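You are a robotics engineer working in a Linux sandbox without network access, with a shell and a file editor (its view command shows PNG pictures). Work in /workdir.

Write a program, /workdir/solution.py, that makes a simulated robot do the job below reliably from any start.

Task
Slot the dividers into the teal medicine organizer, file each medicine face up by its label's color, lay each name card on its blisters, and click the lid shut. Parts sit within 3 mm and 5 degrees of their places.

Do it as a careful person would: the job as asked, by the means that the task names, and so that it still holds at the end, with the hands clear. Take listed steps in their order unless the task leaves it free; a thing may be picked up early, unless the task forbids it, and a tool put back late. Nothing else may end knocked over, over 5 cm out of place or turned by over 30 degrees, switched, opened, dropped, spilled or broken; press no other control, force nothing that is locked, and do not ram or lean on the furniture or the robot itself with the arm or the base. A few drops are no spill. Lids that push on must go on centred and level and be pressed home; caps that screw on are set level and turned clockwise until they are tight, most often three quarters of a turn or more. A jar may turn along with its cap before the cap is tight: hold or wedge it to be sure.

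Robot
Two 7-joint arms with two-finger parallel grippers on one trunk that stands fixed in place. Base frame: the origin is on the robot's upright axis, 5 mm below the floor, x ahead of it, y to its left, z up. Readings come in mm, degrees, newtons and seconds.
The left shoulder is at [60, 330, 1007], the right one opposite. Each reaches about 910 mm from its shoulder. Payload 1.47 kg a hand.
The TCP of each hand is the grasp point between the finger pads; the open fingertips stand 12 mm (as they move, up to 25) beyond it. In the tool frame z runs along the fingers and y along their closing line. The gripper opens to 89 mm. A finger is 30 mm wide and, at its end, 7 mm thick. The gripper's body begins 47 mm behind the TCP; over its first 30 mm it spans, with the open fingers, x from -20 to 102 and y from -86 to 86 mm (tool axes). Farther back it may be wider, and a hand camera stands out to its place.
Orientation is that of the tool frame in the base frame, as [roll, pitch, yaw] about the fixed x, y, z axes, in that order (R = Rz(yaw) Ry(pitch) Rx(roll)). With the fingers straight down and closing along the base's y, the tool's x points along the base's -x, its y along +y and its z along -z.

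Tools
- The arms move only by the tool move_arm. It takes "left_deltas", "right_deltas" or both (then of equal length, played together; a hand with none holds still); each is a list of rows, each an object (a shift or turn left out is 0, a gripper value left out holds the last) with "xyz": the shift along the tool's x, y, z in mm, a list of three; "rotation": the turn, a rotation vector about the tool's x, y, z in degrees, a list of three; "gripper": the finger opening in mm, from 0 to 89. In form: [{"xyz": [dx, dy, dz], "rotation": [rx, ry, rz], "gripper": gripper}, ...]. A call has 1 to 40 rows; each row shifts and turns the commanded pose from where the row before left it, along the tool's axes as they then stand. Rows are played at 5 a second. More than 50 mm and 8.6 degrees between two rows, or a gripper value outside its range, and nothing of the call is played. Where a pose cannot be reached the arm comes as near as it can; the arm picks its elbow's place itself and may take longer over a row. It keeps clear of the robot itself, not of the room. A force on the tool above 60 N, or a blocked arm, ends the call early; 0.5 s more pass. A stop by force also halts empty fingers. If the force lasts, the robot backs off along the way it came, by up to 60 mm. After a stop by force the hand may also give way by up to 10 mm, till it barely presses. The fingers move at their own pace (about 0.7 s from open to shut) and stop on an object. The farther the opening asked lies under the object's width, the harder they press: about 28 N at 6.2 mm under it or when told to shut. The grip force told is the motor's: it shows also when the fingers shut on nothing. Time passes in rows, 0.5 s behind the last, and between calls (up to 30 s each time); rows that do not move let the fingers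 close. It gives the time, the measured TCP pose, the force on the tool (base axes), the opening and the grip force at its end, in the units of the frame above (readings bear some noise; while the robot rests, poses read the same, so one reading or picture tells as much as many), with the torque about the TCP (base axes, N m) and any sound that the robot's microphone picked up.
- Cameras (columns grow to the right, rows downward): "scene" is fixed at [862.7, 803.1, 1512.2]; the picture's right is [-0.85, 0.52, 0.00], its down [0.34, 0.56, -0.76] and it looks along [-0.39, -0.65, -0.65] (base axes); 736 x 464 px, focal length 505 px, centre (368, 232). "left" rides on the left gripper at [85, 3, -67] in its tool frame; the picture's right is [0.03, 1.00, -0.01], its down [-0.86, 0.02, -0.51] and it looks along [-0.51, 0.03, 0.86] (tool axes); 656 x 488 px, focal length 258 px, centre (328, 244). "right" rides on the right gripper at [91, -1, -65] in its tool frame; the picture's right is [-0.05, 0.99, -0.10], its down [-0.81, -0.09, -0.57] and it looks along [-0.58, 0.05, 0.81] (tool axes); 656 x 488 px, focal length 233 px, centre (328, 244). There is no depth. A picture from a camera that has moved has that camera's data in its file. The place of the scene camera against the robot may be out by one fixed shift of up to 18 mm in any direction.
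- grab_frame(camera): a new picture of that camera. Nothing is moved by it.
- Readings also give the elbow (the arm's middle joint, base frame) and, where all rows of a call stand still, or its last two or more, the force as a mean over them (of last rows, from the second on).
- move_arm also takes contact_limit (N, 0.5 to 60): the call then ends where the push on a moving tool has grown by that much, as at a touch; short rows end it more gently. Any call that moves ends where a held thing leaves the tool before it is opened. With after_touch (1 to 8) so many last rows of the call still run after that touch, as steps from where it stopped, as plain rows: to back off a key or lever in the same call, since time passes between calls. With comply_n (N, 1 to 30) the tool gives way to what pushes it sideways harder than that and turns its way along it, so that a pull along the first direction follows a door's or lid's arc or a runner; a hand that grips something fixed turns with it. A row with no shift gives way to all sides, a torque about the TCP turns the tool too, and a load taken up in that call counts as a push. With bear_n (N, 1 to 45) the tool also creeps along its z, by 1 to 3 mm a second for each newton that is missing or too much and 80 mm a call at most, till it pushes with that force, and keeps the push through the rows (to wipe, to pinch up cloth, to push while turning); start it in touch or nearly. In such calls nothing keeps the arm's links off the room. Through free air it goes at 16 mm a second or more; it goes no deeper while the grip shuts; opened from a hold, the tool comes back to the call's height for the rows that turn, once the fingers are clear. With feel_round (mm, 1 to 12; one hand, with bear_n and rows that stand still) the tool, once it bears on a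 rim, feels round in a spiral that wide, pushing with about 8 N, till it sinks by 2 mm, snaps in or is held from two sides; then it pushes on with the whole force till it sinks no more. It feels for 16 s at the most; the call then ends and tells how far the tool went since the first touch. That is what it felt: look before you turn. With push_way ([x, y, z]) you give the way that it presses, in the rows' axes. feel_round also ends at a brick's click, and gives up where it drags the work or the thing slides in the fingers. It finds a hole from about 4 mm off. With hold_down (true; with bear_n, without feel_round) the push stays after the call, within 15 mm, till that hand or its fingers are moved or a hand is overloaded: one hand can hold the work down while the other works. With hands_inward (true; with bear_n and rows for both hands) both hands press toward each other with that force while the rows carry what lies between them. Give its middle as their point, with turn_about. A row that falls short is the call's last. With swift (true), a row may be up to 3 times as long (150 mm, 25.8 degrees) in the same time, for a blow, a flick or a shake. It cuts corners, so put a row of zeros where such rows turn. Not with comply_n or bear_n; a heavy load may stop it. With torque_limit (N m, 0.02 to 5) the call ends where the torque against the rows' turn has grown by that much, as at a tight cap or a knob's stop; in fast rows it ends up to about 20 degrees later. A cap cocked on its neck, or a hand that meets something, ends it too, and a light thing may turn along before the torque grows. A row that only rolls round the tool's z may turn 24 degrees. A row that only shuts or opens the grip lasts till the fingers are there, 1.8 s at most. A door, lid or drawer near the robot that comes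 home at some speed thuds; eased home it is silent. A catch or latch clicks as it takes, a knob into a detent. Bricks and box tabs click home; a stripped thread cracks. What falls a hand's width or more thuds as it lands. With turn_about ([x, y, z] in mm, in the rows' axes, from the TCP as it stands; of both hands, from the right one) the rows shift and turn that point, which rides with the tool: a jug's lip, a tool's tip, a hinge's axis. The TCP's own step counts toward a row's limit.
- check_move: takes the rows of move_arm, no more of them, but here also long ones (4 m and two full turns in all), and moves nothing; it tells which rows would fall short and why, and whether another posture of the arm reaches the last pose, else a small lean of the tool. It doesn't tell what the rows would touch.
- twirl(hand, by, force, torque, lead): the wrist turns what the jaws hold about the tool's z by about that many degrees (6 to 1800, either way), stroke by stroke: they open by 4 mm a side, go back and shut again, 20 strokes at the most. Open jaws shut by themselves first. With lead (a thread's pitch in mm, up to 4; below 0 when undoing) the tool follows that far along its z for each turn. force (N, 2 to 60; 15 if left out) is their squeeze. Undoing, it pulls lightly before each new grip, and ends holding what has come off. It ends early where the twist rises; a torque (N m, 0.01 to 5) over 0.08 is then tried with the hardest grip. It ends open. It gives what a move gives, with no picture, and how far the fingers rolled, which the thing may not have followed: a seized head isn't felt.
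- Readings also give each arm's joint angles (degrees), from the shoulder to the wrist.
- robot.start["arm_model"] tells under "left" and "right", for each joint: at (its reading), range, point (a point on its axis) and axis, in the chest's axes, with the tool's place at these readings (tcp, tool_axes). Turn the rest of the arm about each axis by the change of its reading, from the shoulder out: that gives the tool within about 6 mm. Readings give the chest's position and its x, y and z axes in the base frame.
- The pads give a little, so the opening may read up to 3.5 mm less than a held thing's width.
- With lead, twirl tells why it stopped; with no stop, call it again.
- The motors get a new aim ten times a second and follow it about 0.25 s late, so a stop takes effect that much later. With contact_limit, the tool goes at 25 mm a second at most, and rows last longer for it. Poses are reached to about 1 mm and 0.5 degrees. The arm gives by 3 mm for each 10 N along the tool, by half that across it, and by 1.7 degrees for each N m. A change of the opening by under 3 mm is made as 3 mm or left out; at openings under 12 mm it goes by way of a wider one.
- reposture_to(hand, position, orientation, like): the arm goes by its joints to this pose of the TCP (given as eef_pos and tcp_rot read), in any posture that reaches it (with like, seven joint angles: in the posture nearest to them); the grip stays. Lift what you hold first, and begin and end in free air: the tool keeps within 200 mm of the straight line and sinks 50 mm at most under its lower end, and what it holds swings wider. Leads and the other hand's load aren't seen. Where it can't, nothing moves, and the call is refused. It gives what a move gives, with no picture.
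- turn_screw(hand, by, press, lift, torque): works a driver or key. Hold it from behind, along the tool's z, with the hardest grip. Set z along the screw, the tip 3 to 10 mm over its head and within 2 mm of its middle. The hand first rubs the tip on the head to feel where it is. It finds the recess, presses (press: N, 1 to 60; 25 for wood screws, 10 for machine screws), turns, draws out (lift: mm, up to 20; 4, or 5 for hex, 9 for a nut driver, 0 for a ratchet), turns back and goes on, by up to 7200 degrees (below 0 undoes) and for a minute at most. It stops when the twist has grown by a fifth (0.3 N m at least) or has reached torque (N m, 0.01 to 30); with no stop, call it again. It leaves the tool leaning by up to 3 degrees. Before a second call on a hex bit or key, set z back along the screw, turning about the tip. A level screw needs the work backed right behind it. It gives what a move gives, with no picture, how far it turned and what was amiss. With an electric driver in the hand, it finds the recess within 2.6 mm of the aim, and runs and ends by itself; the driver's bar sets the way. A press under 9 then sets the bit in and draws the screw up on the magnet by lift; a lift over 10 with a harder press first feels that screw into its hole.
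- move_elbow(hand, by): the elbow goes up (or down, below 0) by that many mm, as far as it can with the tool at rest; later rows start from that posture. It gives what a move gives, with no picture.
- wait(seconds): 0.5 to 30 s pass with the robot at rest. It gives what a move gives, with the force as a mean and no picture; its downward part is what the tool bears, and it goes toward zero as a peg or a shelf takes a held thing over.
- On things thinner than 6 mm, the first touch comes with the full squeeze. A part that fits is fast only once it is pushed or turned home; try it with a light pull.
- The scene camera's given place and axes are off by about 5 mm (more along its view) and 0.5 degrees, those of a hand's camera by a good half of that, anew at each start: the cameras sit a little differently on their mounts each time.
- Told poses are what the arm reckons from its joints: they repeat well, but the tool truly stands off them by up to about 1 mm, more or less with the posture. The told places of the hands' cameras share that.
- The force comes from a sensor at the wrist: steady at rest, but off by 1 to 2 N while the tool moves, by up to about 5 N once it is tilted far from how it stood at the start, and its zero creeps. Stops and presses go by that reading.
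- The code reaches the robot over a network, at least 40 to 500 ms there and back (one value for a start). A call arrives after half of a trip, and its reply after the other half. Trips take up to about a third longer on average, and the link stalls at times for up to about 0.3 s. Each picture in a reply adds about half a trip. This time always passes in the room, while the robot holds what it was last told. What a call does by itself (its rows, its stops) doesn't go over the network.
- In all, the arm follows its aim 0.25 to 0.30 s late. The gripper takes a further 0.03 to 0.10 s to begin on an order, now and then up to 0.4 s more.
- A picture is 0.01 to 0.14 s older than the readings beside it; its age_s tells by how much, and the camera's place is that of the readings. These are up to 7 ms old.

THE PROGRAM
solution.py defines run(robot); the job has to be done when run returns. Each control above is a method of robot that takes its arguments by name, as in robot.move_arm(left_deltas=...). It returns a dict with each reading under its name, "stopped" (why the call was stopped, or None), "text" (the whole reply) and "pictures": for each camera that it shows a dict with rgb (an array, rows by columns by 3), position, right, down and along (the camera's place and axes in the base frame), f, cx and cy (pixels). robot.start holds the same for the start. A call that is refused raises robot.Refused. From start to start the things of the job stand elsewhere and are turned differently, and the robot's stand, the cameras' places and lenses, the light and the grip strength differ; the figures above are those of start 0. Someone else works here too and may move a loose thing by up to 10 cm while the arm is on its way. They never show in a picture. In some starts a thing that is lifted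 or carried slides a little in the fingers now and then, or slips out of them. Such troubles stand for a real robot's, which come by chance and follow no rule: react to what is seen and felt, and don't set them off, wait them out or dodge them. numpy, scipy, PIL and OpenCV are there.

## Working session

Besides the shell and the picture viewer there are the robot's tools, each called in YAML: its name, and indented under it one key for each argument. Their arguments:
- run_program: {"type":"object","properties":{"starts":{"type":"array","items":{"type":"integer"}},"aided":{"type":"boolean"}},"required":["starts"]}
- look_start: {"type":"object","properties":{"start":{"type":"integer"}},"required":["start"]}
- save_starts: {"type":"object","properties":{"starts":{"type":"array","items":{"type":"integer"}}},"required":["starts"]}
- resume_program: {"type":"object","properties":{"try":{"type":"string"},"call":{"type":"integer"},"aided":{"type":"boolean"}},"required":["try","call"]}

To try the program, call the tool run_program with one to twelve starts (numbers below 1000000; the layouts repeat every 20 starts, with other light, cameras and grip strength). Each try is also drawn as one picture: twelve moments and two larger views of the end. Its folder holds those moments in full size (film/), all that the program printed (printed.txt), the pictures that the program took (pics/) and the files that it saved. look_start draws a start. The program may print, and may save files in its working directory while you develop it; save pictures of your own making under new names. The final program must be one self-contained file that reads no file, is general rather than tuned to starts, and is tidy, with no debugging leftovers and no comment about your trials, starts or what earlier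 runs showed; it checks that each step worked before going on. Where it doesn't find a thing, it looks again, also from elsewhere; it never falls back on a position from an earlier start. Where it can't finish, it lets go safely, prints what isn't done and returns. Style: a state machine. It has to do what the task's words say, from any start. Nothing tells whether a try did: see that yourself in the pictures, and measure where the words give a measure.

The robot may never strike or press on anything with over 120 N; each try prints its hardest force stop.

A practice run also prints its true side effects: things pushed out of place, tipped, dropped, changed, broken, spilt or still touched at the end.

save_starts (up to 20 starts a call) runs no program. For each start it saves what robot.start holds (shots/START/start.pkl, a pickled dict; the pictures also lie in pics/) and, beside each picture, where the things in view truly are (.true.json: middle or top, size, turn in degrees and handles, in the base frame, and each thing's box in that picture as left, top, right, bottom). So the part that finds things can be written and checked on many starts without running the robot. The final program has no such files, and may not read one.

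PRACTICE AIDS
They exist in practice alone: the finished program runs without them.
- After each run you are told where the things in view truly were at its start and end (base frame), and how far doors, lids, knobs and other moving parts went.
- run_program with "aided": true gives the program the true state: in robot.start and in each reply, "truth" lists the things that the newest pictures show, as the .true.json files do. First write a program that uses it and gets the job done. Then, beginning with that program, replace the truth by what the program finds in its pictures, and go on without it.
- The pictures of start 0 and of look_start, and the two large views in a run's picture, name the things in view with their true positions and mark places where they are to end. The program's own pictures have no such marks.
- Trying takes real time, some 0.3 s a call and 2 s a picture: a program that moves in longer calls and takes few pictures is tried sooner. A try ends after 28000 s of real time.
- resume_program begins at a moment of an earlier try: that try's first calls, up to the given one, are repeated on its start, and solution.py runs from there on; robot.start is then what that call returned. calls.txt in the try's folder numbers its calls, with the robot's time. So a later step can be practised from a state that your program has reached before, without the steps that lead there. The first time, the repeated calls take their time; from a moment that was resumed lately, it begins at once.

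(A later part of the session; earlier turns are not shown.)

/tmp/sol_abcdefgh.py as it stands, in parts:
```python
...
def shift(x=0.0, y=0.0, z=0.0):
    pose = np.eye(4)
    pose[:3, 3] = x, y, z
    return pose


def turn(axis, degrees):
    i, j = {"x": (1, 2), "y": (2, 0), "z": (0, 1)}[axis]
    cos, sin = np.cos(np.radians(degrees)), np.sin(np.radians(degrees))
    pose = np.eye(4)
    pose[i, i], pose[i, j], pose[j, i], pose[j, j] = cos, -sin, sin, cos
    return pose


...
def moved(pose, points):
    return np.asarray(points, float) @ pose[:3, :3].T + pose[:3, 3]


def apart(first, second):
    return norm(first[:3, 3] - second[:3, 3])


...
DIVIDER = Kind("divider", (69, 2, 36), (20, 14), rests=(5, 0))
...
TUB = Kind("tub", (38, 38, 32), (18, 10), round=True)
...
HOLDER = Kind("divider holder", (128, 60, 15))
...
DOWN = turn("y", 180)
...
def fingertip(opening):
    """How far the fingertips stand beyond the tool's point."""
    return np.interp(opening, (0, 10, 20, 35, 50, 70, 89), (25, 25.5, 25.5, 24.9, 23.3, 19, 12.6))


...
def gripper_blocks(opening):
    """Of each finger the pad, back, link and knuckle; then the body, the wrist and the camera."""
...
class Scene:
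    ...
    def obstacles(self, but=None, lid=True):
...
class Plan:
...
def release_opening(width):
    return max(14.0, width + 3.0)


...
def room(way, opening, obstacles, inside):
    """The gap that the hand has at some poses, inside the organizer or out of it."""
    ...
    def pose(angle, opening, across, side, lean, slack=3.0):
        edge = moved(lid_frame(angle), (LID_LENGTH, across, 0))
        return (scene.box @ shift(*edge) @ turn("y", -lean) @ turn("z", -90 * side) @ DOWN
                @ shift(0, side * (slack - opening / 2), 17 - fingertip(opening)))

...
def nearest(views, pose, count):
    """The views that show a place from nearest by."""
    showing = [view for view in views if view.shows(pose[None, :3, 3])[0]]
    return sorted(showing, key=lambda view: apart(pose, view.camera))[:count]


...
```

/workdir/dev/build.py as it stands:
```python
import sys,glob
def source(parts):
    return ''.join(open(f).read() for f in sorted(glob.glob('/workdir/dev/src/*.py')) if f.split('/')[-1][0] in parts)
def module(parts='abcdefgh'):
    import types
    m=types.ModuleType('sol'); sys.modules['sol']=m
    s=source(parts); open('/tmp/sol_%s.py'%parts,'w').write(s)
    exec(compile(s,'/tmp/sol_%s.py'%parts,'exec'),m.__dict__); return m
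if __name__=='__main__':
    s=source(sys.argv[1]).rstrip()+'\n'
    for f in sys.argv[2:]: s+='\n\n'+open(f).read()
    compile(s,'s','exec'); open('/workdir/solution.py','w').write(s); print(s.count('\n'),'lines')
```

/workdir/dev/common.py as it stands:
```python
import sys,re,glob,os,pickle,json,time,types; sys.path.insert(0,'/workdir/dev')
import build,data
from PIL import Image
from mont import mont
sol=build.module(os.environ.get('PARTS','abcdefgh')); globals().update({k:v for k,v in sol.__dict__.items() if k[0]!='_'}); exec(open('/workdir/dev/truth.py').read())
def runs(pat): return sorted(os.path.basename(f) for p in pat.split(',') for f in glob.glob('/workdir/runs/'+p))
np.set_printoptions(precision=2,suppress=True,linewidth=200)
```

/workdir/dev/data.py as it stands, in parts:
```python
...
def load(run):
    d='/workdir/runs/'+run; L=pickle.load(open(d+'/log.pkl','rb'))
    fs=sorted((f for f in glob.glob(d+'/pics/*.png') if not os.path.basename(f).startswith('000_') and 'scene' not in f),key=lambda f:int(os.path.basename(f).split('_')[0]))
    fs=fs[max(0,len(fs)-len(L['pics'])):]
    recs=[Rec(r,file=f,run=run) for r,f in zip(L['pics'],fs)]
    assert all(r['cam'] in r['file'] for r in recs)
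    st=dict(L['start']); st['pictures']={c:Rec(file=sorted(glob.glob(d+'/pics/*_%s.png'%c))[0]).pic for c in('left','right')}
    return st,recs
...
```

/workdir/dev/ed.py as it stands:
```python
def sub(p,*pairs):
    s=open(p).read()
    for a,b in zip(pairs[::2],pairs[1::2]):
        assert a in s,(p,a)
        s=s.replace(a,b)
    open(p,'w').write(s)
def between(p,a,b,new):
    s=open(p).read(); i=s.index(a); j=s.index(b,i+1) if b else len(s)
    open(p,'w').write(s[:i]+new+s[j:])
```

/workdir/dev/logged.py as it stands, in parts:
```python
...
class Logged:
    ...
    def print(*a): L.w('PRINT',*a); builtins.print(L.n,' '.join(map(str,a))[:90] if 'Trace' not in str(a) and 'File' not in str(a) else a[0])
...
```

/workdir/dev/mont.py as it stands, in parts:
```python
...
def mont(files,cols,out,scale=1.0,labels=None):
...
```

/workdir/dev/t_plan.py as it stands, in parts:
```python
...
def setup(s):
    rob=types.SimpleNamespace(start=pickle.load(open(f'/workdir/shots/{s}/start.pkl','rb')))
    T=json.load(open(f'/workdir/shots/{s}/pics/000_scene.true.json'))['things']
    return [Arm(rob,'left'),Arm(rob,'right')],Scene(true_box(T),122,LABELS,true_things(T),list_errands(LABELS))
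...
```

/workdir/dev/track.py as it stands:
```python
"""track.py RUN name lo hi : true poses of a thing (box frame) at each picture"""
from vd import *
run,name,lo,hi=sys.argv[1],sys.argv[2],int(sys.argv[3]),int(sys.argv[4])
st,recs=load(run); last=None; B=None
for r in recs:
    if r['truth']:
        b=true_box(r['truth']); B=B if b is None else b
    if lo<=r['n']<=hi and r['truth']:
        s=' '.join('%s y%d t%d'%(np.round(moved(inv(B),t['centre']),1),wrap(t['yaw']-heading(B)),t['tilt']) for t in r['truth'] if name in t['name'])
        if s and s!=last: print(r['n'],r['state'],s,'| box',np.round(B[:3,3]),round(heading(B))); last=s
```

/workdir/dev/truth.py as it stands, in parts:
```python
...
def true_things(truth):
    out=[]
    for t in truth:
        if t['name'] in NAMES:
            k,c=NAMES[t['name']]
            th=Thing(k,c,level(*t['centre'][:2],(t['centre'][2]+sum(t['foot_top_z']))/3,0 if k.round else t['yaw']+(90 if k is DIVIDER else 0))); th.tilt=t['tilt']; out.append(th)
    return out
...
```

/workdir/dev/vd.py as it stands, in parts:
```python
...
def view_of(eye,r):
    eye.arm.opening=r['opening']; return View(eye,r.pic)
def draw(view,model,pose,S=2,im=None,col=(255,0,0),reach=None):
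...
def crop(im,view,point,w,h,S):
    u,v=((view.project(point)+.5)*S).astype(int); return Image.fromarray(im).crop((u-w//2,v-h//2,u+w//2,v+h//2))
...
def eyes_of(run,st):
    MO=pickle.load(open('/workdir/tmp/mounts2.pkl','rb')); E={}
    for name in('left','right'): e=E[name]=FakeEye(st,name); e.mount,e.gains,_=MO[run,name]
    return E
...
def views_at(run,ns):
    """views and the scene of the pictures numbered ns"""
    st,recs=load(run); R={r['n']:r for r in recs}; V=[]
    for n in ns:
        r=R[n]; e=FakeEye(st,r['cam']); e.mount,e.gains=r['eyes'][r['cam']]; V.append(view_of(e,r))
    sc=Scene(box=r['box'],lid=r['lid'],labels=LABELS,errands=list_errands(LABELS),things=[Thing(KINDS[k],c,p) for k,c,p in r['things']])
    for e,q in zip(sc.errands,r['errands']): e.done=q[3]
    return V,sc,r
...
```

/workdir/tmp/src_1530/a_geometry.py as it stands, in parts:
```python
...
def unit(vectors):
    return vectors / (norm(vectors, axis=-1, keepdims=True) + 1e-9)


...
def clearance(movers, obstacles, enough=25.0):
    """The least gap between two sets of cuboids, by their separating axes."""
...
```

```bash
cd /workdir/dev && sed -n 1,111p src/a_geometry.py; ./L 028_start439 230 250 | grep -v "pic" | cut -c1-130; python3 - <<'E'
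from vd import *
V,sc,r=views_at('028_start439',[201])
th=[t for t in sc.things if t.kind is TUB][0]; tool=th.pose@r['hold']; print(inv(sc.box)@tool)
O=sc.obstacles(but=th)
for o in (50,45,41.5): print(o,clearance(tool@gripper_blocks(o),O),room(tool[None],o,O,True))
E
```

```text
"""Fill the teal medicine organizer: dividers, medicines, name cards, then the lid.

Lengths are in mm, angles in degrees, forces in N; a pose is a 4 x 4 matrix.
The organizer's own frame lies on the counter under its middle, with x toward
the hinge and y along the rows of compartments.
"""
import collections
import contextlib
import copy
import enum
import functools
import itertools
from dataclasses import dataclass, field, replace

import cv2
import numpy as np
from numpy.linalg import inv, norm
from scipy.ndimage import binary_closing, binary_fill_holes, binary_opening
from scipy.optimize import least_squares, linear_sum_assignment
from scipy.signal import fftconvolve
from scipy.spatial.transform import Rotation


# --------------------------------------------------------------------------
# Geometry
# --------------------------------------------------------------------------

def shift(x=0.0, y=0.0, z=0.0):
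    pose = np.eye(4)
    pose[:3, 3] = x, y, z
    return pose


def turn(axis, degrees):
    i, j = {"x": (1, 2), "y": (2, 0), "z": (0, 1)}[axis]
    cos, sin = np.cos(np.radians(degrees)), np.sin(np.radians(degrees))
    pose = np.eye(4)
    pose[i, i], pose[i, j], pose[j, i], pose[j, j] = cos, -sin, sin, cos
    return pose


def spin(vector):
    """The turn that a rotation vector in degrees stands for."""
    pose = np.eye(4)
    pose[:3, :3] = cv2.Rodrigues(np.radians(np.asarray(vector, float)))[0]
    return pose


def spin_of(pose):
    return Rotation.from_matrix(pose[:3, :3]).as_rotvec(degrees=True)


def level(x, y, z, yaw):
    return shift(x, y, z) @ turn("z", yaw)


def heading(pose):
    return np.degrees(np.arctan2(pose[1, 0], pose[0, 0]))


def tilt(pose):
    return np.degrees(np.arccos(np.clip(pose[2, 2], -1, 1)))


def moved(pose, points):
    return np.asarray(points, float) @ pose[:3, :3].T + pose[:3, 3]


def apart(first, second):
    return norm(first[:3, 3] - second[:3, 3])


def askew(first, second):
    return norm(spin_of(inv(first) @ second))


def wrap(angle, period=360.0):
    return (angle + period / 2) % period - period / 2


def unit(vectors):
    return vectors / (norm(vectors, axis=-1, keepdims=True) + 1e-9)


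def block(xs, ys, zs):
    """A cuboid, as the matrix that maps the cube from -1 to 1 onto it."""
    spans = np.array([xs, ys, zs], float)
    return shift(*spans.mean(axis=1)) @ np.diag([*np.ptp(spans, axis=1) / 2, 1])


def swollen(blocks, margin):
    blocks = np.array(blocks)
    blocks[..., :3, :3] *= 1 + margin / norm(blocks[..., :3, :3], axis=-2, keepdims=True)
    return blocks


def clearance(movers, obstacles, enough=25.0):
    """The least gap between two sets of cuboids, by their separating axes."""
    movers = movers.reshape(-1, 4, 4)
    offsets = obstacles[None, :, :3, 3] - movers[:, None, :3, 3]
    radii = [norm(blocks[:, :3, :3], axis=(1, 2)) for blocks in (movers, obstacles)]
    i, j = np.nonzero(norm(offsets, axis=-1) - radii[0][:, None] - radii[1] < enough)
    ours, theirs = movers[i, :3, :3].swapaxes(1, 2), obstacles[j, :3, :3].swapaxes(1, 2)
    edges = np.concatenate([ours, theirs], axis=1)
    crosses = np.cross(ours[:, :, None], theirs[:, None]).reshape(-1, 9, 3)
    axes = unit(np.concatenate([edges, crosses], axis=1))
    gaps = (np.abs(axes @ offsets[i, j][:, :, None])[..., 0]
            - np.abs(axes @ edges.swapaxes(1, 2)).sum(axis=-1))
    return gaps.max(axis=1).min(initial=enough)


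230 414.0 r n14 298.5 -539.6 1086.1 | 179.8 0.2 -11.4 | F 0.3 -0.3 -0.4 | g o 88.8 0.0
231 reposture_to {'hand': 'right', 'position': [300.1, -540.1, 1085.4669341769277], 'orientation' None
232 421.0 l n24 487.9 119.6 955.1 | 179.7 0.2 -152.9 | F -0.2 0.5 0.4 | g 45.0 o 44.4 0.0
234 422.7 l n3 471.8 55.3 930.4 | -179.8 -0.1 -152.7 | F 0.0 0.4 0.1 | g 45.0 o 44.4 0.1
BOX 0.93 758 moved 0.9 E [0.1 0. 0.] -0.2
FIT tub 0.63 2 off 2.9 0.0 E [0.5 0.2 0.] 0.0
-- grasp
236 426.3 l n11 471.3 55.4 876.7 | -179.8 -0.1 -152.7 | F 0.0 0.4 0.3 | g o 44.4 0.1 cont=4
237 427.6 l n3 471.5 56.1 868.2 | -180 0.3 -152.7 | F -0.2 0.1 0.0 | g o 44.4 0.2 cont=3
238 428.9 l n2 471.1 56.0 868.7 | 179.7 0.2 -152.7 | F -0.2 0.4 0.1 | g 36.0 o 37.2 17.6
239 430.5 l n4 470.6 55.9 930.3 | 179.6 0.1 -152.7 | F 0.1 0.5 -0.5 | g o 37.2 27.3
-- carry
240 432.0 l n4 475.5 55.9 930.2 | -179.7 -0.1 -135.4 | F -0.1 0.2 -0.3 | g o 37.2 27.4
BOX 0.94 294 moved 0.5 E [0.2 -0.2 0.5] -0.2
-- place
242 433.5 l n2 474.3 55.0 919.9 | 179.9 -0.2 -134.9 | F 0.4 0.2 -0.4 | g o 37.2 27.3
243 436.6 l n12 474.5 56.3 868.6 | 179.8 0.3 -135.4 | F -0.2 0.2 0.4 | g o 37.2 27.5 cont=4
245 438.3 l n2 474.3 56.3 868.7 | 179.8 0.3 -135.4 | F 0.0 0.1 0.2 | g 41.0 o 41.1 0.0
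246 440.1 l n5 474.0 56.6 930.7 | 179.8 0.3 -135.4 | F 0.0 0.1 -0.1 | g o 41.1 0.0
-- check
248 441.7 l n3 470.6 123.8 955.8 | 179.8 0.3 -135.4 | F 0.1 0.2 -0.1 | g o 41.1 0.0
BOX 0.90 608 moved 0.3 E [0.1 -0.1 0.2] -0.2
CHK tub 0.62 2 off 0.4 0.0 E [-0.2 -0.3 0.2] 0.0
-- approach red carton cost 19 lean 0
250 450.3 l n34 434.3 275.5 945.8 | 179.8 0.0 98.1 | F 0.0 0.3 0.3 | g 50.0 o 50.1 0.0
[[-1.   -0.    0.   33.86]
 [-0.    1.    0.   -0.87]
 [-0.    0.   -1.   42.58]
 [ 0.    0.    0.    1.  ]]
50 -0.0001707755381843085 1.9998292244618157
45 -6.882784965730871e-05 1.9999311721503428
41.5 0.07748890217832383 2.077488902178324
```

```bash
cd /workdir/dev && python3 - <<'E'
from ed import *
sub('src/a_geometry.py','''    axes = unit(np.concatenate([edges, crosses], axis=1))
''','''    axes = unit(np.concatenate([edges, crosses + 1e-3], axis=1))    # parallel edges: any axis
''')
E
cat t_plan.py; python3 t_plan.py; grep -n "clearance(" src/*.py | cut -c1-150
```

```text
import os; os.environ['PARTS']='abcd'; os.environ['OMP_NUM_THREADS']='1'
import sys; sys.path.insert(0,'/workdir/dev')
from vd import *
from multiprocessing import Pool
def setup(s):
    rob=types.SimpleNamespace(start=pickle.load(open(f'/workdir/shots/{s}/start.pkl','rb')))
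    T=json.load(open(f'/workdir/shots/{s}/pics/000_scene.true.json'))['things']
    return [Arm(rob,'left'),Arm(rob,'right')],Scene(true_box(T),122,LABELS,true_things(T),list_errands(LABELS))
def one(s):
    arms,sc=setup(s); t0=time.time(); out=[]
    for e in sc.errands:
        th=min((t for t in sc.things if t.kind is e.kind and t.colour==e.colour),key=lambda t:apart(t.pose,sc.box))
        p=plan_errand(arms,th,e,sc); nm=e.kind.name[:3]+e.colour[0]
        if p is None: out.append(nm+' NONE')
        else:
            g=p.grips[0]; lean=tilt(g.hold@DOWN); gap=clearance(th.pose@g.hold@gripper_blocks(g.opening),sc.obstacles(th))
            flip=e.kind is CARD and abs(heading(inv(e.seat)@p.seat))>90
            if e.kind is CARTON: nm+=' %s b%.0f'%(spin_of(inv(e.seat)@p.seat).round(),g.hold[2,3])
            if e.kind is CARTON or lean>16 or gap<3 or len(p.grips)>1 or flip: out.append('%s %s c%.0f l%.0f g%.1f%s'%(nm,''.join(g.arm.name[0] for g in p.grips),p.cost,lean,gap,' FLIP'*bool(flip)))
        sc.things.remove(th); e.done=True
    return '%d %.1fs '%(s,time.time()-t0)+' | '.join(out)
if __name__=='__main__': print('\n'.join(Pool(2).map(one,range(20))))
0 2.5s divw l c27 l15 g2.9 | divw r c17 l20 g6.2 | carr [   0.    6. -180.] b28 l c27 l0 g5.7 | namb r c29 l20 g8.1 | namg r c28 l20 g8.1
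1 2.4s carr [   0.    6. -180.] b28 l c27 l0 g18.7
2 3.7s carr [4. 0. 0.] b28 l c29 l10 g14.5 | blip l c21 l25 g4.1 | namg r c39 l25 g4.2
3 2.4s carr [4. 0. 0.] b28 l c27 l0 g18.7
4 2.7s carr [4. 0. 0.] b27 l c41 l20 g12.5
5 2.4s carr [ 4. -0.  0.] b28 l c26 l0 g16.0
6 2.2s carr [   0.    6. -180.] b28 l c27 l0 g18.7
7 2.3s carr [   0.    6. -180.] b28 l c26 l0 g8.7
8 2.3s carr [ 4. -0.  0.] b28 l c26 l0 g18.7
9 2.3s carr [4. 0. 0.] b28 r c28 l0 g11.0
10 3.0s carr [   0.    6. -180.] b28 l c31 l0 g18.7
11 2.4s carr [  0.  -6. 180.] b28 l c29 l0 g13.8
12 2.4s carr [ 4. -0.  0.] b27 l c62 l20 g1.9
13 2.5s carr [4. 0. 0.] b28 l c26 l0 g18.7
14 2.3s carr [  0.  -6. 180.] b28 l c32 l0 g7.9
15 3.1s carr [ 4. -0.  0.] b28 l c25 l0 g9.6
16 2.8s carr [   0.    6. -180.] b28 l c26 l0 g18.7
17 2.6s carr [  0.  -6. 180.] b28 l c26 l0 g16.6
18 2.6s carr [   0.    6. -180.] b28 l c27 l0 g18.7
19 2.9s carr [4. 0. 0.] b28 l c25 l0 g18.7 | namg r c33 l25 g4.7
src/a_geometry.py:97:def clearance(movers, obstacles, enough=25.0):
src/d_planner.py:84:    gap = clearance(hand, obstacles)
src/d_planner.py:86:        gap = min(gap + GIVE, clearance(hand[:, PADS], obstacles) - 1)
src/d_planner.py:160:                cost += crowding(clearance(tool @ gripper_blocks(grip.opening), obstacles), 20)
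src/d_planner.py:205:        return find_meeting(*grips, scene, obstacles) if clearance(*hands, enough=3) > 2 else None
src/d_planner.py:238:        if way[1, 0, 3] >= min(x, scene.box[0, 3] - 50) and clearance(way @ plate, obstacles) > -1:
src/d_planner.py:239:            gap = max(clearance(way[1] @ pinch, obstacles, enough=8) for pinch in pinches)
src/d_planner.py:247:                 + crowding(clearance(tools[:, None] @ gripper_blocks(0), obstacles), 6))
src/d_planner.py:258:    wanted = min(8, *(clearance(pose @ movers, obstacles) - 1 for pose in (arm.pose, target)))
src/d_planner.py:277:            gap = clearance(np.array(path)[:, None] @ movers, obstacles)
src/f_finding.py:172:    return not margin and clearance(pose, walls) > 3 and clearance(pose @ kind.block, walls) > -3
src/g_fallen.py:117:                     if clearance(thing.pose @ block((-9, 9), (-1, 1), (8, 14)), plates) > 2]
src/h_job.py:151:            self.arm.strain(pose) + crowding(clearance(pose @ gripper, obstacles), 15)
src/h_job.py:178:            if arm.strain(pose) < 4 and clearance(pose @ gripper, obstacles) > 15:
```

```bash
cd /workdir/dev && python3 - <<'E'
from t_plan import *
arms,sc=setup(19); sc.things=[]
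names='pad back link knuckle pad back link knuckle body body2 wrist blackbox camera bracket'.split()
for e in sc.errands:
    O=sc.obstacles()
    for b in e.kind.bites:
        hold=shift(0,0,e.kind.size[2]/2-b)@DOWN@shift(0,0,-fingertip(e.kind.size[1]))
        for ang in ((0,45,90) if e.kind.round else (0,)):
            for op in (e.kind.size[1],release_opening(e.kind.size[1])):
                H=sc.box@e.seat@turn('z',-ang)@hold@gripper_blocks(op)
                G=sorted((round(clearance(h,o[None]),1),names[i],j-len(O)) for i,h in enumerate(H) for j,o in enumerate(O))
                print(str(e),b,ang,op,[(float(a),b,c) for a,b,c in G[:3]])
    e.done=True
E
grep -h -A22 -- "-- approach red carton" ../runs/02[78]_*/log.txt >/dev/null; for r in ../runs/02[78]_*; do awk '/-- approach/{c=($3=="red")} /^-- /{p=($2=="place")} c&&p&&/cont=4/' $r/log.txt | sed 's/ el [0-9]* j.*tw [0-9]*//' | cut -c1-130; done
```

```text
white divider 20 0 2 [(16.5, 'pad', -5), (16.5, 'pad', -5), (17.3, 'pad', -3)]
white divider 20 0 14.0 [(16.5, 'pad', -5), (16.5, 'pad', -5), (17.3, 'pad', -3)]
white divider 14 0 2 [(16.5, 'pad', -5), (16.5, 'pad', -5), (17.3, 'pad', -3)]
white divider 14 0 14.0 [(16.5, 'pad', -5), (16.5, 'pad', -5), (17.3, 'pad', -3)]
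white divider 20 0 2 [(16.5, 'pad', -6), (16.5, 'pad', -6), (17.3, 'pad', -4)]
white divider 20 0 14.0 [(16.5, 'pad', -6), (16.5, 'pad', -6), (17.3, 'pad', -4)]
white divider 14 0 2 [(16.5, 'pad', -6), (16.5, 'pad', -6), (17.3, 'pad', -4)]
white divider 14 0 14.0 [(16.5, 'pad', -6), (16.5, 'pad', -6), (17.3, 'pad', -4)]
white divider 20 0 2 [(16.5, 'pad', -5), (16.5, 'pad', -5), (17.3, 'pad', -7)]
white divider 20 0 14.0 [(16.5, 'pad', -5), (16.5, 'pad', -5), (17.3, 'pad', -7)]
white divider 14 0 2 [(16.5, 'pad', -5), (16.5, 'pad', -5), (17.3, 'pad', -7)]
white divider 14 0 14.0 [(16.5, 'pad', -5), (16.5, 'pad', -5), (17.3, 'pad', -7)]
white divider 20 0 2 [(16.5, 'pad', -6), (16.5, 'pad', -6), (17.3, 'pad', -8)]
white divider 20 0 14.0 [(16.5, 'pad', -6), (16.5, 'pad', -6), (17.3, 'pad', -8)]
white divider 14 0 2 [(16.5, 'pad', -6), (16.5, 'pad', -6), (17.3, 'pad', -8)]
white divider 14 0 14.0 [(16.5, 'pad', -6), (16.5, 'pad', -6), (17.3, 'pad', -8)]
red carton 16 0 32 [(-6.0, 'knuckle', -1), (-6.0, 'link', -1), (4.7, 'back', -16)]
red carton 16 0 35.0 [(-6.8, 'knuckle', -1), (-6.8, 'link', -1), (3.2, 'back', -16)]
red carton 9 0 32 [(-2.3, 'knuckle', -1), (-2.3, 'link', -1), (4.7, 'back', -16)]
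red carton 9 0 35.0 [(-3.1, 'knuckle', -1), (-3.1, 'link', -1), (3.2, 'back', -16)]
purple tub 18 0 38 [(-4.6, 'knuckle', -1), (-4.6, 'link', -1), (1.7, 'back', -17)]
purple tub 18 0 41.0 [(-5.2, 'knuckle', -1), (-5.2, 'link', -1), (0.2, 'back', -17)]
purple tub 18 45 38 [(-16.6, 'camera', -1), (4.2, 'body', -1), (5.3, 'back', -17)]
purple tub 18 45 41.0 [(-16.6, 'camera', -1), (4.2, 'back', -17), (4.2, 'body', -1)]
purple tub 18 90 38 [(-25.1, 'camera', -1), (-1.8, 'bracket', -1), (2.7, 'back', -13)]
purple tub 18 90 41.0 [(-25.1, 'camera', -1), (-1.8, 'bracket', -1), (1.2, 'back', -13)]
purple tub 10 0 38 [(-0.4, 'knuckle', -1), (-0.4, 'link', -1), (1.7, 'back', -17)]
purple tub 10 0 41.0 [(-0.9, 'knuckle', -1), (-0.9, 'link', -1), (0.2, 'back', -17)]
purple tub 10 45 38 [(-12.4, 'camera', -1), (5.3, 'back', -17), (5.9, 'back', -16)]
purple tub 10 45 41.0 [(-12.4, 'camera', -1), (4.2, 'back', -17), (4.8, 'back', -16)]
purple tub 10 90 38 [(-29.4, 'camera', -1), (2.5, 'bracket', -1), (2.7, 'back', -13)]
purple tub 10 90 41.0 [(-29.4, 'camera', -1), (1.2, 'back', -13), (1.2, 'back', -12)]
yellow pot 16 0 35 [(-6.6, 'knuckle', -1), (-6.6, 'link', -1), (3.2, 'back', -18)]
yellow pot 16 0 38.0 [(-7.4, 'knuckle', -1), (-7.4, 'link', -1), (1.7, 'back', -18)]
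yellow pot 16 45 35 [(-19.4, 'camera', -1), (1.4, 'body', -1), (5.2, 'knuckle', -1)]
yellow pot 16 45 38.0 [(-19.4, 'camera', -1), (1.4, 'body', -1), (4.7, 'knuckle', -1)]
yellow pot 16 90 35 [(-22.3, 'camera', -1), (-4.5, 'bracket', -1), (4.2, 'back', -13)]
yellow pot 16 90 38.0 [(-22.3, 'camera', -1), (-4.5, 'bracket', -1), (2.7, 'back', -13)]
yellow pot 9 0 35 [(-2.9, 'knuckle', -1), (-2.9, 'link', -1), (3.2, 'back', -18)]
yellow pot 9 0 38.0 [(-3.7, 'knuckle', -1), (-3.7, 'link', -1), (1.7, 'back', -18)]
yellow pot 9 45 35 [(-15.7, 'camera', -1), (5.1, 'body', -1), (6.4, 'back', -18)]
yellow pot 9 45 38.0 [(-15.7, 'camera', -1), (5.1, 'body', -1), (5.3, 'back', -18)]
yellow pot 9 90 35 [(-26.0, 'camera', -1), (-0.8, 'bracket', -1), (4.2, 'back', -13)]
yellow pot 9 90 38.0 [(-26.0, 'camera', -1), (-0.8, 'bracket', -1), (2.7, 'back', -13)]
blue blister bundle 15 0 32 [(4.7, 'back', -19), (5.3, 'back', -20), (8.4, 'link', -19)]
blue blister bundle 15 0 35.0 [(3.2, 'back', -19), (3.8, 'back', -20), (7.5, 'link', -19)]
blue blister bundle 10 0 32 [(4.7, 'back', -19), (5.3, 'back', -20), (12.2, 'link', -19)]
blue blister bundle 10 0 35.0 [(3.2, 'back', -19), (3.8, 'back', -20), (11.2, 'pad', -19)]
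green blister bundle 15 0 32 [(4.7, 'back', -20), (5.3, 'back', -21), (8.4, 'link', -20)]
green blister bundle 15 0 35.0 [(3.2, 'back', -20), (3.8, 'back', -21), (7.5, 'link', -20)]
green blister bundle 10 0 32 [(4.7, 'back', -20), (5.3, 'back', -21), (12.2, 'link', -20)]
green blister bundle 10 0 35.0 [(3.2, 'back', -20), (3.8, 'back', -21), (11.2, 'pad', -20)]
pink blister bundle 15 0 32 [(4.7, 'back', -21), (5.3, 'back', -22), (8.4, 'link', -21)]
pink blister bundle 15 0 35.0 [(3.2, 'back', -21), (3.8, 'back', -22), (7.5, 'link', -21)]
pink blister bundle 10 0 32 [(4.7, 'back', -21), (5.3, 'back', -22), (12.2, 'link', -21)]
pink blister bundle 10 0 35.0 [(3.2, 'back', -21), (3.8, 'back', -22), (11.2, 'pad', -21)]
blue name card 8 0 38 [(1.7, 'back', -22), (2.3, 'back', -23), (3.0, 'pad', -11)]
blue name card 8 0 41.0 [(0.2, 'back', -22), (0.8, 'back', -23), (4.5, 'pad', -11)]
blue name card 5 0 38 [(1.7, 'back', -22), (2.3, 'back', -23), (3.0, 'pad', -11)]
blue name card 5 0 41.0 [(0.2, 'back', -22), (0.8, 'back', -23), (4.5, 'pad', -11)]
green name card 8 0 38 [(1.7, 'back', -23), (2.3, 'back', -24), (3.0, 'pad', -11)]
green name card 8 0 41.0 [(0.2, 'back', -23), (0.8, 'back', -24), (4.5, 'pad', -11)]
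green name card 5 0 38 [(1.7, 'back', -23), (2.3, 'back', -24), (3.0, 'pad', -11)]
green name card 5 0 41.0 [(0.2, 'back', -23), (0.8, 'back', -24), (4.5, 'pad', -11)]
pink name card 8 0 38 [(1.7, 'back', -24), (2.3, 'back', -25), (3.0, 'pad', -11)]
pink name card 8 0 41.0 [(0.2, 'back', -24), (0.8, 'back', -25), (4.5, 'pad', -11)]
pink name card 5 0 38 [(1.7, 'back', -24), (2.3, 'back', -25), (3.0, 'pad', -11)]
pink name card 5 0 41.0 [(0.2, 'back', -24), (0.8, 'back', -25), (4.5, 'pad', -11)]
285 562.3 l n11 398.2 175.9 864.9 | -175.8 -0.2 -77.7 | F 0.4 0.1 -0.1 | g  o 32.0 1.7 cont=4 
211 334.7 l n12 592.9 268.6 863.7 | 175.8 -0.2 80.5 | F -0.1 -0.2 0.3 | g  o 31.9 1.9 cont=4 
257 439.4 l n11 574.5 211.4 874.4 | 176.0 0.0 89.9 | F 0.3 -0.3 -0.6 | g  o 32.0 2.6 cont=4 
481 954.2 l n12 500.0 205.2 864.8 | 176.2 10.3 96.6 | F -0.4 -0.2 0.9 | g  o 31.9 1.6 cont=4 
209 361.6 l n11 516.1 244.7 861.4 | 175.9 -0.1 100.0 | F 0.1 0.1 0.3 | g  o 31.9 2.3 cont=4 
209 382.2 l n11 456.6 158.9 871.7 | 176.0 14.8 87.2 | F -0.3 0.0 -0.2 | g  o 31.5 1.9 cont=4 
214 327.0 l n12 532.7 253.4 859.1 | 176.1 0.0 97.3 | F -0.1 0.0 -0.1 | g  o 31.9 1.9 cont=4 
210 341.5 l n11 602.7 98.7 866.7 | 176.0 0.2 80.4 | F 0.2 -0.4 0.1 | g  o 32.0 1.8 cont=4 
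292 545.7 l n12 420.3 -10.0 856.8 | 176.3 -0.3 80.7 | F -0.3 0.0 0.6 | g  o 31.9 2.6 cont=4 
207 367.6 l n11 505.7 110.9 868.3 | -175.9 0.3 -86.7 | F -0.5 0.0 1.1 | g  o 32.0 1.5 cont=4 
246 446.1 r n11 463.8 65.0 869.7 | 175.5 0.2 91.5 | F -0.1 0.5 0.4 | g  o 32.0 2.1 cont=4 
255 455.3 l n11 470.5 159.9 872.1 | 175.7 -0.1 91.9 | F 0.6 -0.1 0.8 | g  o 32.0 2.6 cont=4 
329 716.8 l n12 579.1 180.0 853.1 | -175.7 -19.6 -84.0 | F -0.3 0.0 0.1 | g  o 32.0 2.6 cont=4 
261 465.8 l n11 474.4 130.5 863.3 | 179.7 0.1 89.4 | F -1.3 0.5 2.7 | g  o 32.1 2.0 cont=4 
269 480.1 l n12 502.8 204.9 865.1 | 176.1 5.2 96.3 | F -0.3 -0.5 0.7 | g  o 32.0 2.7 cont=4 
247 412.2 l n11 455.8 159.3 871.7 | 175.7 14.9 87.5 | F -0.1 0.0 0.0 | g  o 32.0 1.8 cont=4 
```

```bash
cd /workdir/dev; python3 t_meas.py '012_*,016_*,018_*,024_*,027_*,028_*' approach; python3 t_meas.py '027_*,028_*' check; python3 track.py 028_start432 pot 180 260; python3 track.py 028_start444 tub 160 240; ./L 028_start432 190 194;  ./L 028_start444 165 169
```

```text
divider 124 [0.67 0.68 0.74 0.78 0.78] [ 0.24  0.04 -0.  ] [0.72 0.67 0.02] [2.91 2.42 0.15]
carton 29 [0.39 0.47 0.49 0.52 0.53] [ 0.06 -0.15  0.02] [0.62 0.56 0.09] [1.24 1.35 0.4 ]
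tub 32 [0.48 0.49 0.52 0.59 0.61] [-0.12 -0.07 -0.  ] [0.68 0.5  0.01] [1.63 0.99 0.05]
pot 27 [0.33 0.4  0.41 0.41 0.43] [-0.07  0.09 -0.09] [0.77 0.6  0.26] [2.33 1.22 0.82]
blister bundle 87 [0.5  0.67 0.73 0.73 0.73] [-0.12 -0.11 -0.09] [0.69 0.59 0.17] [2.17 1.5  0.37]
name card 53 [0.44 0.61 0.63 0.64 0.64] [ 0.25 -0.06  0.07] [0.76 0.61 0.86] [2.05 1.38 2.26]
('012_start304', 95, 'pot', True, None, None, None)
('024_start311', 279, 'name card', True, None, None, None)
('024_start313', 403, 'divider', True, None, None, None)
('027_start420', 223, 'name card', True, np.float64(0.6857142857142857), array([-2.05, -0.68,  2.26]), array([-2.91,  0.69, -0.92]))
('027_start429', 50, 'divider', True, None, None, None)
divider 64 [0.67 0.68 0.71 0.72 0.76] [ 0.23 -0.07 -0.01] [0.85 0.53 0.05] [2.93 1.93 0.39]
carton 16 [0.7  0.72 0.72 0.72 0.74] [ 0.17  0.03 -0.02] [0.66 0.57 0.1 ] [1.07 1.06 0.29]
tub 17 [0.58 0.58 0.58 0.59 0.6 ] [ 0.15 -0.17 -0.  ] [0.68 0.56 0.01] [1.66 1.52 0.02]
pot 16 [0.38 0.54 0.57 0.57 0.57] [0.19 0.29 0.04] [0.65 0.63 0.44] [1.66 1.68 0.81]
blister bundle 48 [0.55 0.76 0.76 0.76 0.77] [-0.41 -0.16 -0.06] [0.69 0.7  0.16] [1.64 2.17 0.33]
name card 17 [0.66 0.67 0.69 0.69 0.69] [-0.12 -0.1  -0.06] [0.91 0.66 0.35] [1.73 1.38 0.76]
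181 check [-39.7 245.8  12. ] y-21 t0 | box [556.  95. 810.] 8
196 search [-84.4 136.   13. ] y49 t0 | box [556.  94. 810.] 8
230 carry [ 37.6 -74.   79. ] y1 t0 | box [556.  94. 810.] 8
233 place [ 36.4 -74.9  17. ] y1 t0 | box [556.  94. 810.] 8
161 approach [ 73.4 347.8  16. ] y101 t0 | box [419.  71. 826.] -2
171 search [ 66.3 264.5  16. ] y109 t0 | box [419.  71. 826.] -2
207 carry [37.5  1.3 81. ] y-174 t0 | box [419.  71. 826.] -2
210 place [36.5  0.3 21. ] y-174 t0 | box [419.  71. 826.] -2
213 check [36.5  0.3 20. ] y-174 t0 | box [419.  71. 826.] -2
190 445.3 l n2 481.8 333.0 842.9 | -179.8 0.0 -130.8 | F 0.1 -0.1 -0.2 | g o 52.9 0.1 cont=3
191 446.6 l n2 482.8 333.1 843.0 | -179.8 0.0 -130.7 | F -0.2 0.1 0.1 | g 33.0 o 34.9 3.2
192 448.2 l n4 481.2 333.2 904.6 | -179.8 0.0 -130.7 | F -0.1 -0.1 -0.6 | g o 34.9 3.2
-- carry
193 450.2 l n9 558.1 140.7 906.8 | 179.7 0.0 -131.0 | F -0.2 0.2 -0.3 | g o 32.8 0.0 STOP row 6 (left hand): the held thing left the tool;
PRINT carry: the yellow pot slipped out of the fingers
-- let_go
194 453.6 l n13 558.3 140.8 969.1 | 179.9 0.0 -131.0 | F -0.1 0.3 -0.2 | g o 32.8 0.1 cont=12
-- search
165 269.6 l n2 503.9 416.4 864.3 | 180 -0.3 -130.2 | F 0.1 0.2 0.0 | g o 55.4 0.1 cont=3
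166 271.1 l n2 503.7 416.3 864.3 | 180 -0.3 -130.2 | F 0.2 -0.3 0.1 | g 36.0 o 38.2 18.0
167 272.5 l n4 503.5 416.6 926.5 | 179.9 -0.3 -130.3 | F 0.1 0.2 -0.4 | g o 38.2 18.1
-- carry
168 273.9 l n9 476.3 224.7 928.3 | -180 0.2 -134.5 | F 0.1 0.2 0.0 | g o 35.6 0.0 STOP row 5 (left hand): the held thing left the tool;
PRINT carry: the purple tub slipped out of the fingers
-- let_go
169 277.2 l n13 476.2 224.3 990.6 | -179.8 0.1 -134.5 | F 0.2 0.0 0.1 | g o 35.6 0.1 cont=12
-- search
```

```bash
cd /workdir/dev && cat inject.py x_div.py x_drops.py t_drops.py t_tumble.py; ls ../runs | cut -c1-3 | uniq -c | tr '\n' ' '; grep -l "slipped" ../runs/0{07,08,09,12,16,17,19,26,27,28}_*/log.txt 2>/dev/null | while read f; do echo $f $(grep -h slipped $f | cut -c7-40); done
```

```text
_I=dict(plan=None,at=None,n=0,rng=None)
def inject(s,k):
    j=s.job; I=_I
    if I['rng'] is None: I['rng']=np.random.default_rng(int(s.start['pictures']['left']['rgb'].sum())%100000)
    if not j.held or s.state not in('grasp','carry'): return None
    rng=I['rng']
    if I['plan'] is not j.plan:
        I['plan']=j.plan; I['at']=('grasp' if rng.random()<.25 else 'carry') if want_drop(j,I['n'],rng) else None
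    if I['at']!=s.state: return None
    h='left' if 'left_deltas' in k else 'right'; rows=[dict(r) for r in k[h+'_deltas']]
    i=int(rng.integers(2,4)) if s.state=='grasp' else int(rng.integers(len(rows)))
    rows[i]['gripper']=min(89,j.arm.opening+20); I['at']=None; I['n']+=1
    l=dict(s.r.move_arm(**{h+'_deltas':rows[:i+3]})); l['stopped']='stopped in injected: the held thing left the tool'; return l
def want_drop(j,n,rng): return j.thing.kind is DIVIDER and n<2 and rng.random()<.55
def want_drop(j,n,rng): return j.thing.kind is DIVIDER and (n>0 or rng.random()<.5) or rng.random()<.6
class Job(Job):
    def search(s):
        sc=s.scene
        if s.thing in sc.things: sc.things.remove(s.thing); s.errand.tries=99
        if s.thing.kind is DIVIDER and _I['n']%2==0 or s.errand is sc.errands[3]:
            for a in sorted(s.arms,key=lambda a:a is not s.arm): s.tour(a)
        return State.CHOOSE
    def try_again(s):
        s.release(); return State.SEARCH
    def swing_lid(s):
        for a in s.arms: s.tour(a)
        return State.END
import sys; sys.path.insert(0,'/workdir/dev')
from vd import *
ims=[];lab=[]
for run in runs(sys.argv[1]):
    st,recs=data.load(run); E=eyes_of(run,st); R=[r for r in recs if r['state'] in('search','swing_lid')][-12:]; V=[view_of(E[r['cam']],r) for r in R]; B=R[-1]['box']; U=[]
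    for t in sum((true_things(r['truth']) for r in R),[]):
        if t.tilt>4 and all(apart(t.pose,u.pose)>4 for u in U):
            U.append(t); N=nearest(V,t.pose,3)
            for v in N[:1]+N[2:]: ims.append(crop(draw(v,None,None),v,t.pose[:3,3],190,190,2)); lab.append('%s %s t%d z%.0f'%(run[9:],t.kind.name[:4],t.tilt,t.pose[2,3]-B[2,3]))
mont(ims,8,'/workdir/tmp/m.png',1,lab)
from t_fallen import *
def last(run):
    st,recs=data.load(run); E=eyes_of(run,st); R=[r for r in recs if r['state']=='swing_lid'][-12:]; B=R[-1]['box']; sc=scene_of(R[-1],B); U=[]
    for t in sum((true_things(r['truth'] or []) for r in R),[]):
        if all(apart(t.pose,u.pose)>4 for u in U): U.append(t)
    return [view_of(E[r['cam']],r).behind(B@ORGANIZER) for r in R],sc,U
def two(run):
    V,sc,U=last(run); S=[]; ims=[]
    for u in U:
        if u.tilt<10 or u.kind is DIVIDER: continue
        G=fallen_guesses(V,u.kind,u.colour,sc)[:8]; m=body_model(u.kind,u.colour); res=[]
        for k,g in enumerate(G):
            N=nearest(V,g,5); f=refine(N,m,g,rise=30,lean=30,reaches=(8,6,4)); res.append((contrast(N,m,f.pose,2.5)[0],k,f))
        v,k,f=max(res,key=lambda r:r[0]); S.append('%s %s %s #%d %.2f sh%.2f d%.0f (guess %.0f t%.0f) t%.0f/%d'%(run[9:],u.colour,u.kind.name,k,v,f.share,apart(u.pose,f.pose),apart(u.pose,G[0]),tilt(G[0]),tilt(f.pose),u.tilt))
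        for w in nearest(V,u.pose,4)[::3]: ims.append((crop(draw(w,m,f.pose),w,u.pose[:3,3],210,210,2),'%s %.2f'%(run[9:],v)))
    return '\n'.join(S),ims
if __name__=='__main__':
    cv2.setNumThreads(1); R=Pool(2).map(two,runs('011_start20[1246]'),1); print('\n'.join(r[0] for r in R)); I=sum((r[1] for r in R),[])
    mont([i[0] for i in I],6,'/workdir/tmp/m.png',1,[i[1] for i in I])
      1 002       1 004       2 005       2 006       3 007      12 008       6 009       1 010       6 011       6 012       1 013       1 014       1 015       6 016       1 017       5 018       1 019       1 020       1 021       1 022       1 023       6 024       2 025      12 027       4 028 ../runs/009_start114/log.txt carry: the white divider slipped o
../runs/009_start118/log.txt grasp: the white divider slipped o carry: the white divider slipped o
../runs/012_start103/log.txt carry: the white divider slipped o
../runs/012_start118/log.txt hand_over: the white divider slipp
../runs/027_start422/log.txt grasp: the white divider slipped o grasp: the white divider slipped o grasp: the white divider slipped o
../runs/027_start427/log.txt carry: the white divider slipped o
../runs/028_start432/log.txt carry: the white divider slipped o carry: the yellow pot slipped out
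../runs/028_start444/log.txt carry: the purple tub slipped out
```

```bash
cd /workdir/dev && cat common.py data.py mont.py | cut -c1-220; python3 - <<'E'
from vd import *
for run in runs('011_*'):
    st,recs=load(run); R=[r for r in recs if r['state'] in('search','swing_lid') and r['truth']][-12:]; B=R[-1]['box']; U=[]
    for t in sum((true_things(r['truth']) for r in R),[]):
        if all(apart(t.pose,u.pose)>4 for u in U) and t.kind not in(DIVIDER,HOLDER): U.append(t)
    print(run,' | '.join('%s%s %s t%d'%(t.colour[0],t.kind.name[:3],moved(inv(B),t.pose[:3,3]).round().astype(int),t.tilt) for t in U))
    print('   ',[l[11:32] for l in open('../runs/%s/log.txt'%run) if 'slipped' in l and 'divider' not in l])
E
```

```text
import sys,re,glob,os,pickle,json,time,types; sys.path.insert(0,'/workdir/dev')
import build,data
from PIL import Image
from mont import mont
sol=build.module(os.environ.get('PARTS','abcdefgh')); globals().update({k:v for k,v in sol.__dict__.items() if k[0]!='_'}); exec(open('/workdir/dev/truth.py').read())
def runs(pat): return sorted(os.path.basename(f) for p in pat.split(',') for f in glob.glob('/workdir/runs/'+p))
np.set_printoptions(precision=2,suppress=True,linewidth=200)
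import pickle,glob,json,os,numpy as np
from PIL import Image
from mont import mont
class Rec(dict):
    @property
    def pic(s):
        p=json.load(open(s['file'][:-4]+'.json')); p={k:np.array(v) if isinstance(v,list) else v for k,v in p.items()}
        p['rgb']=np.array(Image.open(s['file']).convert('RGB')); return p
def load(run):
    d='/workdir/runs/'+run; L=pickle.load(open(d+'/log.pkl','rb'))
    fs=sorted((f for f in glob.glob(d+'/pics/*.png') if not os.path.basename(f).startswith('000_') and 'scene' not in f),key=lambda f:int(os.path.basename(f).split('_')[0]))
    fs=fs[max(0,len(fs)-len(L['pics'])):]
    recs=[Rec(r,file=f,run=run) for r,f in zip(L['pics'],fs)]
    assert all(r['cam'] in r['file'] for r in recs)
    st=dict(L['start']); st['pictures']={c:Rec(file=sorted(glob.glob(d+'/pics/*_%s.png'%c))[0]).pic for c in('left','right')}
    return st,recs
if __name__=='__main__':
    import sys
    ims=[];lab=[]
    for a in sys.argv[3:]:
        if '_' in a: R={r['n']:r for r in load(a)[1]}; nm=a
        else:
            n=min(k for k in R if k>=int(a)); ims.append(R[n]['file']); lab.append('%s %d %s'%(nm,n,R[n]['state']))
    mont(ims,int(sys.argv[1]),'/workdir/tmp/m.png',float(sys.argv[2]),lab)
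import sys
from PIL import Image, ImageDraw
def mont(files,cols,out,scale=1.0,labels=None):
    ims=[Image.open(f).convert('RGB') if isinstance(f,str) else f for f in files]
    w=max(i.width for i in ims);h=max(i.height for i in ims)
    w=int(w*scale);h=int(h*scale)
    rows=(len(ims)+cols-1)//cols
    M=Image.new('RGB',(w*cols,h*rows))
    for k,i in enumerate(ims):
        i=i.resize((int(i.width*scale),int(i.height*scale)),Image.LANCZOS)
        d=ImageDraw.Draw(i); 
        lab=str(labels[k]) if labels else (files[k][-30:] if isinstance(files[k],str) else str(k))
        d.rectangle((0,0,6*len(lab)+4,12),fill=(0,0,0)); d.text((2,0),lab,fill=(255,255,0))
        M.paste(i,((k%cols)*w,(k//cols)*h))
    M.save(out)
if __name__=='__main__':
    mont(sys.argv[4:],int(sys.argv[2]),sys.argv[1],float(sys.argv[3]))
011_start201 rcar [ 62 280  12] t0 | ptub [-23  63  23] t90 | ypot [ 30 -65  18] t0 | bbli [-99 219  11] t0 | bnam [  74 -370   15] t0 | gbli [-57  68  15] t0 | gnam [ 110 -201   15] t0 | pbli [ 54 241  11] t0 | pnam [  93 -285   15] t0
    [': the purple tub slip', ': the green blister b', ': the blue blister bu', ': the pink blister bu']
011_start202 rcar [ 93 147  17] t90 | ptub [28 39 24] t90 | ypot [ 35 -77  18] t4 | bbli [-61 191  17] t90 | bnam [  94 -280   15] t0 | gbli [-36   0  16] t0 | gnam [-36   3  27] t0 | pbli [ 58 174  12] t0 | pnam [ 103 -202   15] t0
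    [': the purple tub slip', ': the blue blister bu', ': the pink blister bu', ': the red carton slip']
011_start204 rcar [37 75 17] t0 | ptub [ 79 345  17] t0 | ypot [ 37 -75  18] t0 | bbli [-12 223  12] t180 | bnam [  37 -342   16] t0 | gbli [-23 -52  21] t90 | gnam [  64 -174   16] t0 | pbli [-52  23  29] t90 | pnam [  50 -259   16] t0
    [': the purple tub slip', ': the blue blister bu', ': the pink blister bu']
011_start206 rcar [-11 168  13] t0 | ptub [36  0 21] t0 | ypot [143 126  13] t0 | bbli [-59 181  17] t90 | bnam [  81 -351   16] t0 | gbli [-38   1  15] t0 | gnam [  88 -199   16] t0 | pbli [-37 -75  15] t0 | pnam [-37 -74  27] t0
    [': the blue blister bu', ': the green name card']
011_start209 rcar [ 56 172  14] t0 | ptub [-43 206  18] t0 | ypot [-51 319  14] t0 | bbli [140 357  13] t0 | bnam [  81 -341   17] t0 | gbli [-34 384  13] t0 | gnam [  76 -187   17] t0 | pbli [ 57 248  13] t0 | pnam [  79 -264   17] t0
    [': the purple tub slip', ': the yellow pot slip', ': the pink blister bu', ': the blue blister bu', ': the green name card']
011_start213 rcar [ 26 370  13] t0 | ptub [ 74 183  17] t0 | ypot [-58 366  13] t0 | bbli [-61 290  11] t0 | bnam [ 132 -338   16] t0 | gbli [ 32 259  11] t0 | gnam [  80 -181   16] t0 | pbli [ -7 179  11] t0 | pnam [ 106 -260   16] t0
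    []
```

```bash
cd /workdir/dev && cat > t_drops.py <<'E'
from vd import *
ims=[];lab=[]
for run in runs(sys.argv[1]):
    st,recs=data.load(run); E=eyes_of(run,st); R=[r for r in recs if r['state'] in('search','swing_lid') and r['truth']][-12:]; V=[view_of(E[r['cam']],r) for r in R]; B=R[-1]['box']; U=[]
    for t in sum((true_things(r['truth']) for r in R),[]):
        if t.tilt>4 and t.kind is not DIVIDER and all(apart(t.pose,u.pose)>4 for u in U):
            U.append(t); N=nearest(V,t.pose,4)
            for v in N: ims.append(crop(draw(v,None,None,3),v,t.pose[:3,3],240,240,3)); lab.append('%s %s t%d z%.0f'%(run[9:],t.kind.name[:4],t.tilt,t.pose[2,3]-B[2,3]))
mont(ims,8,'/workdir/tmp/m.png',.8,lab)
E
python3 t_drops.py '011_start20[1246]'
```

```text
(no output)
```

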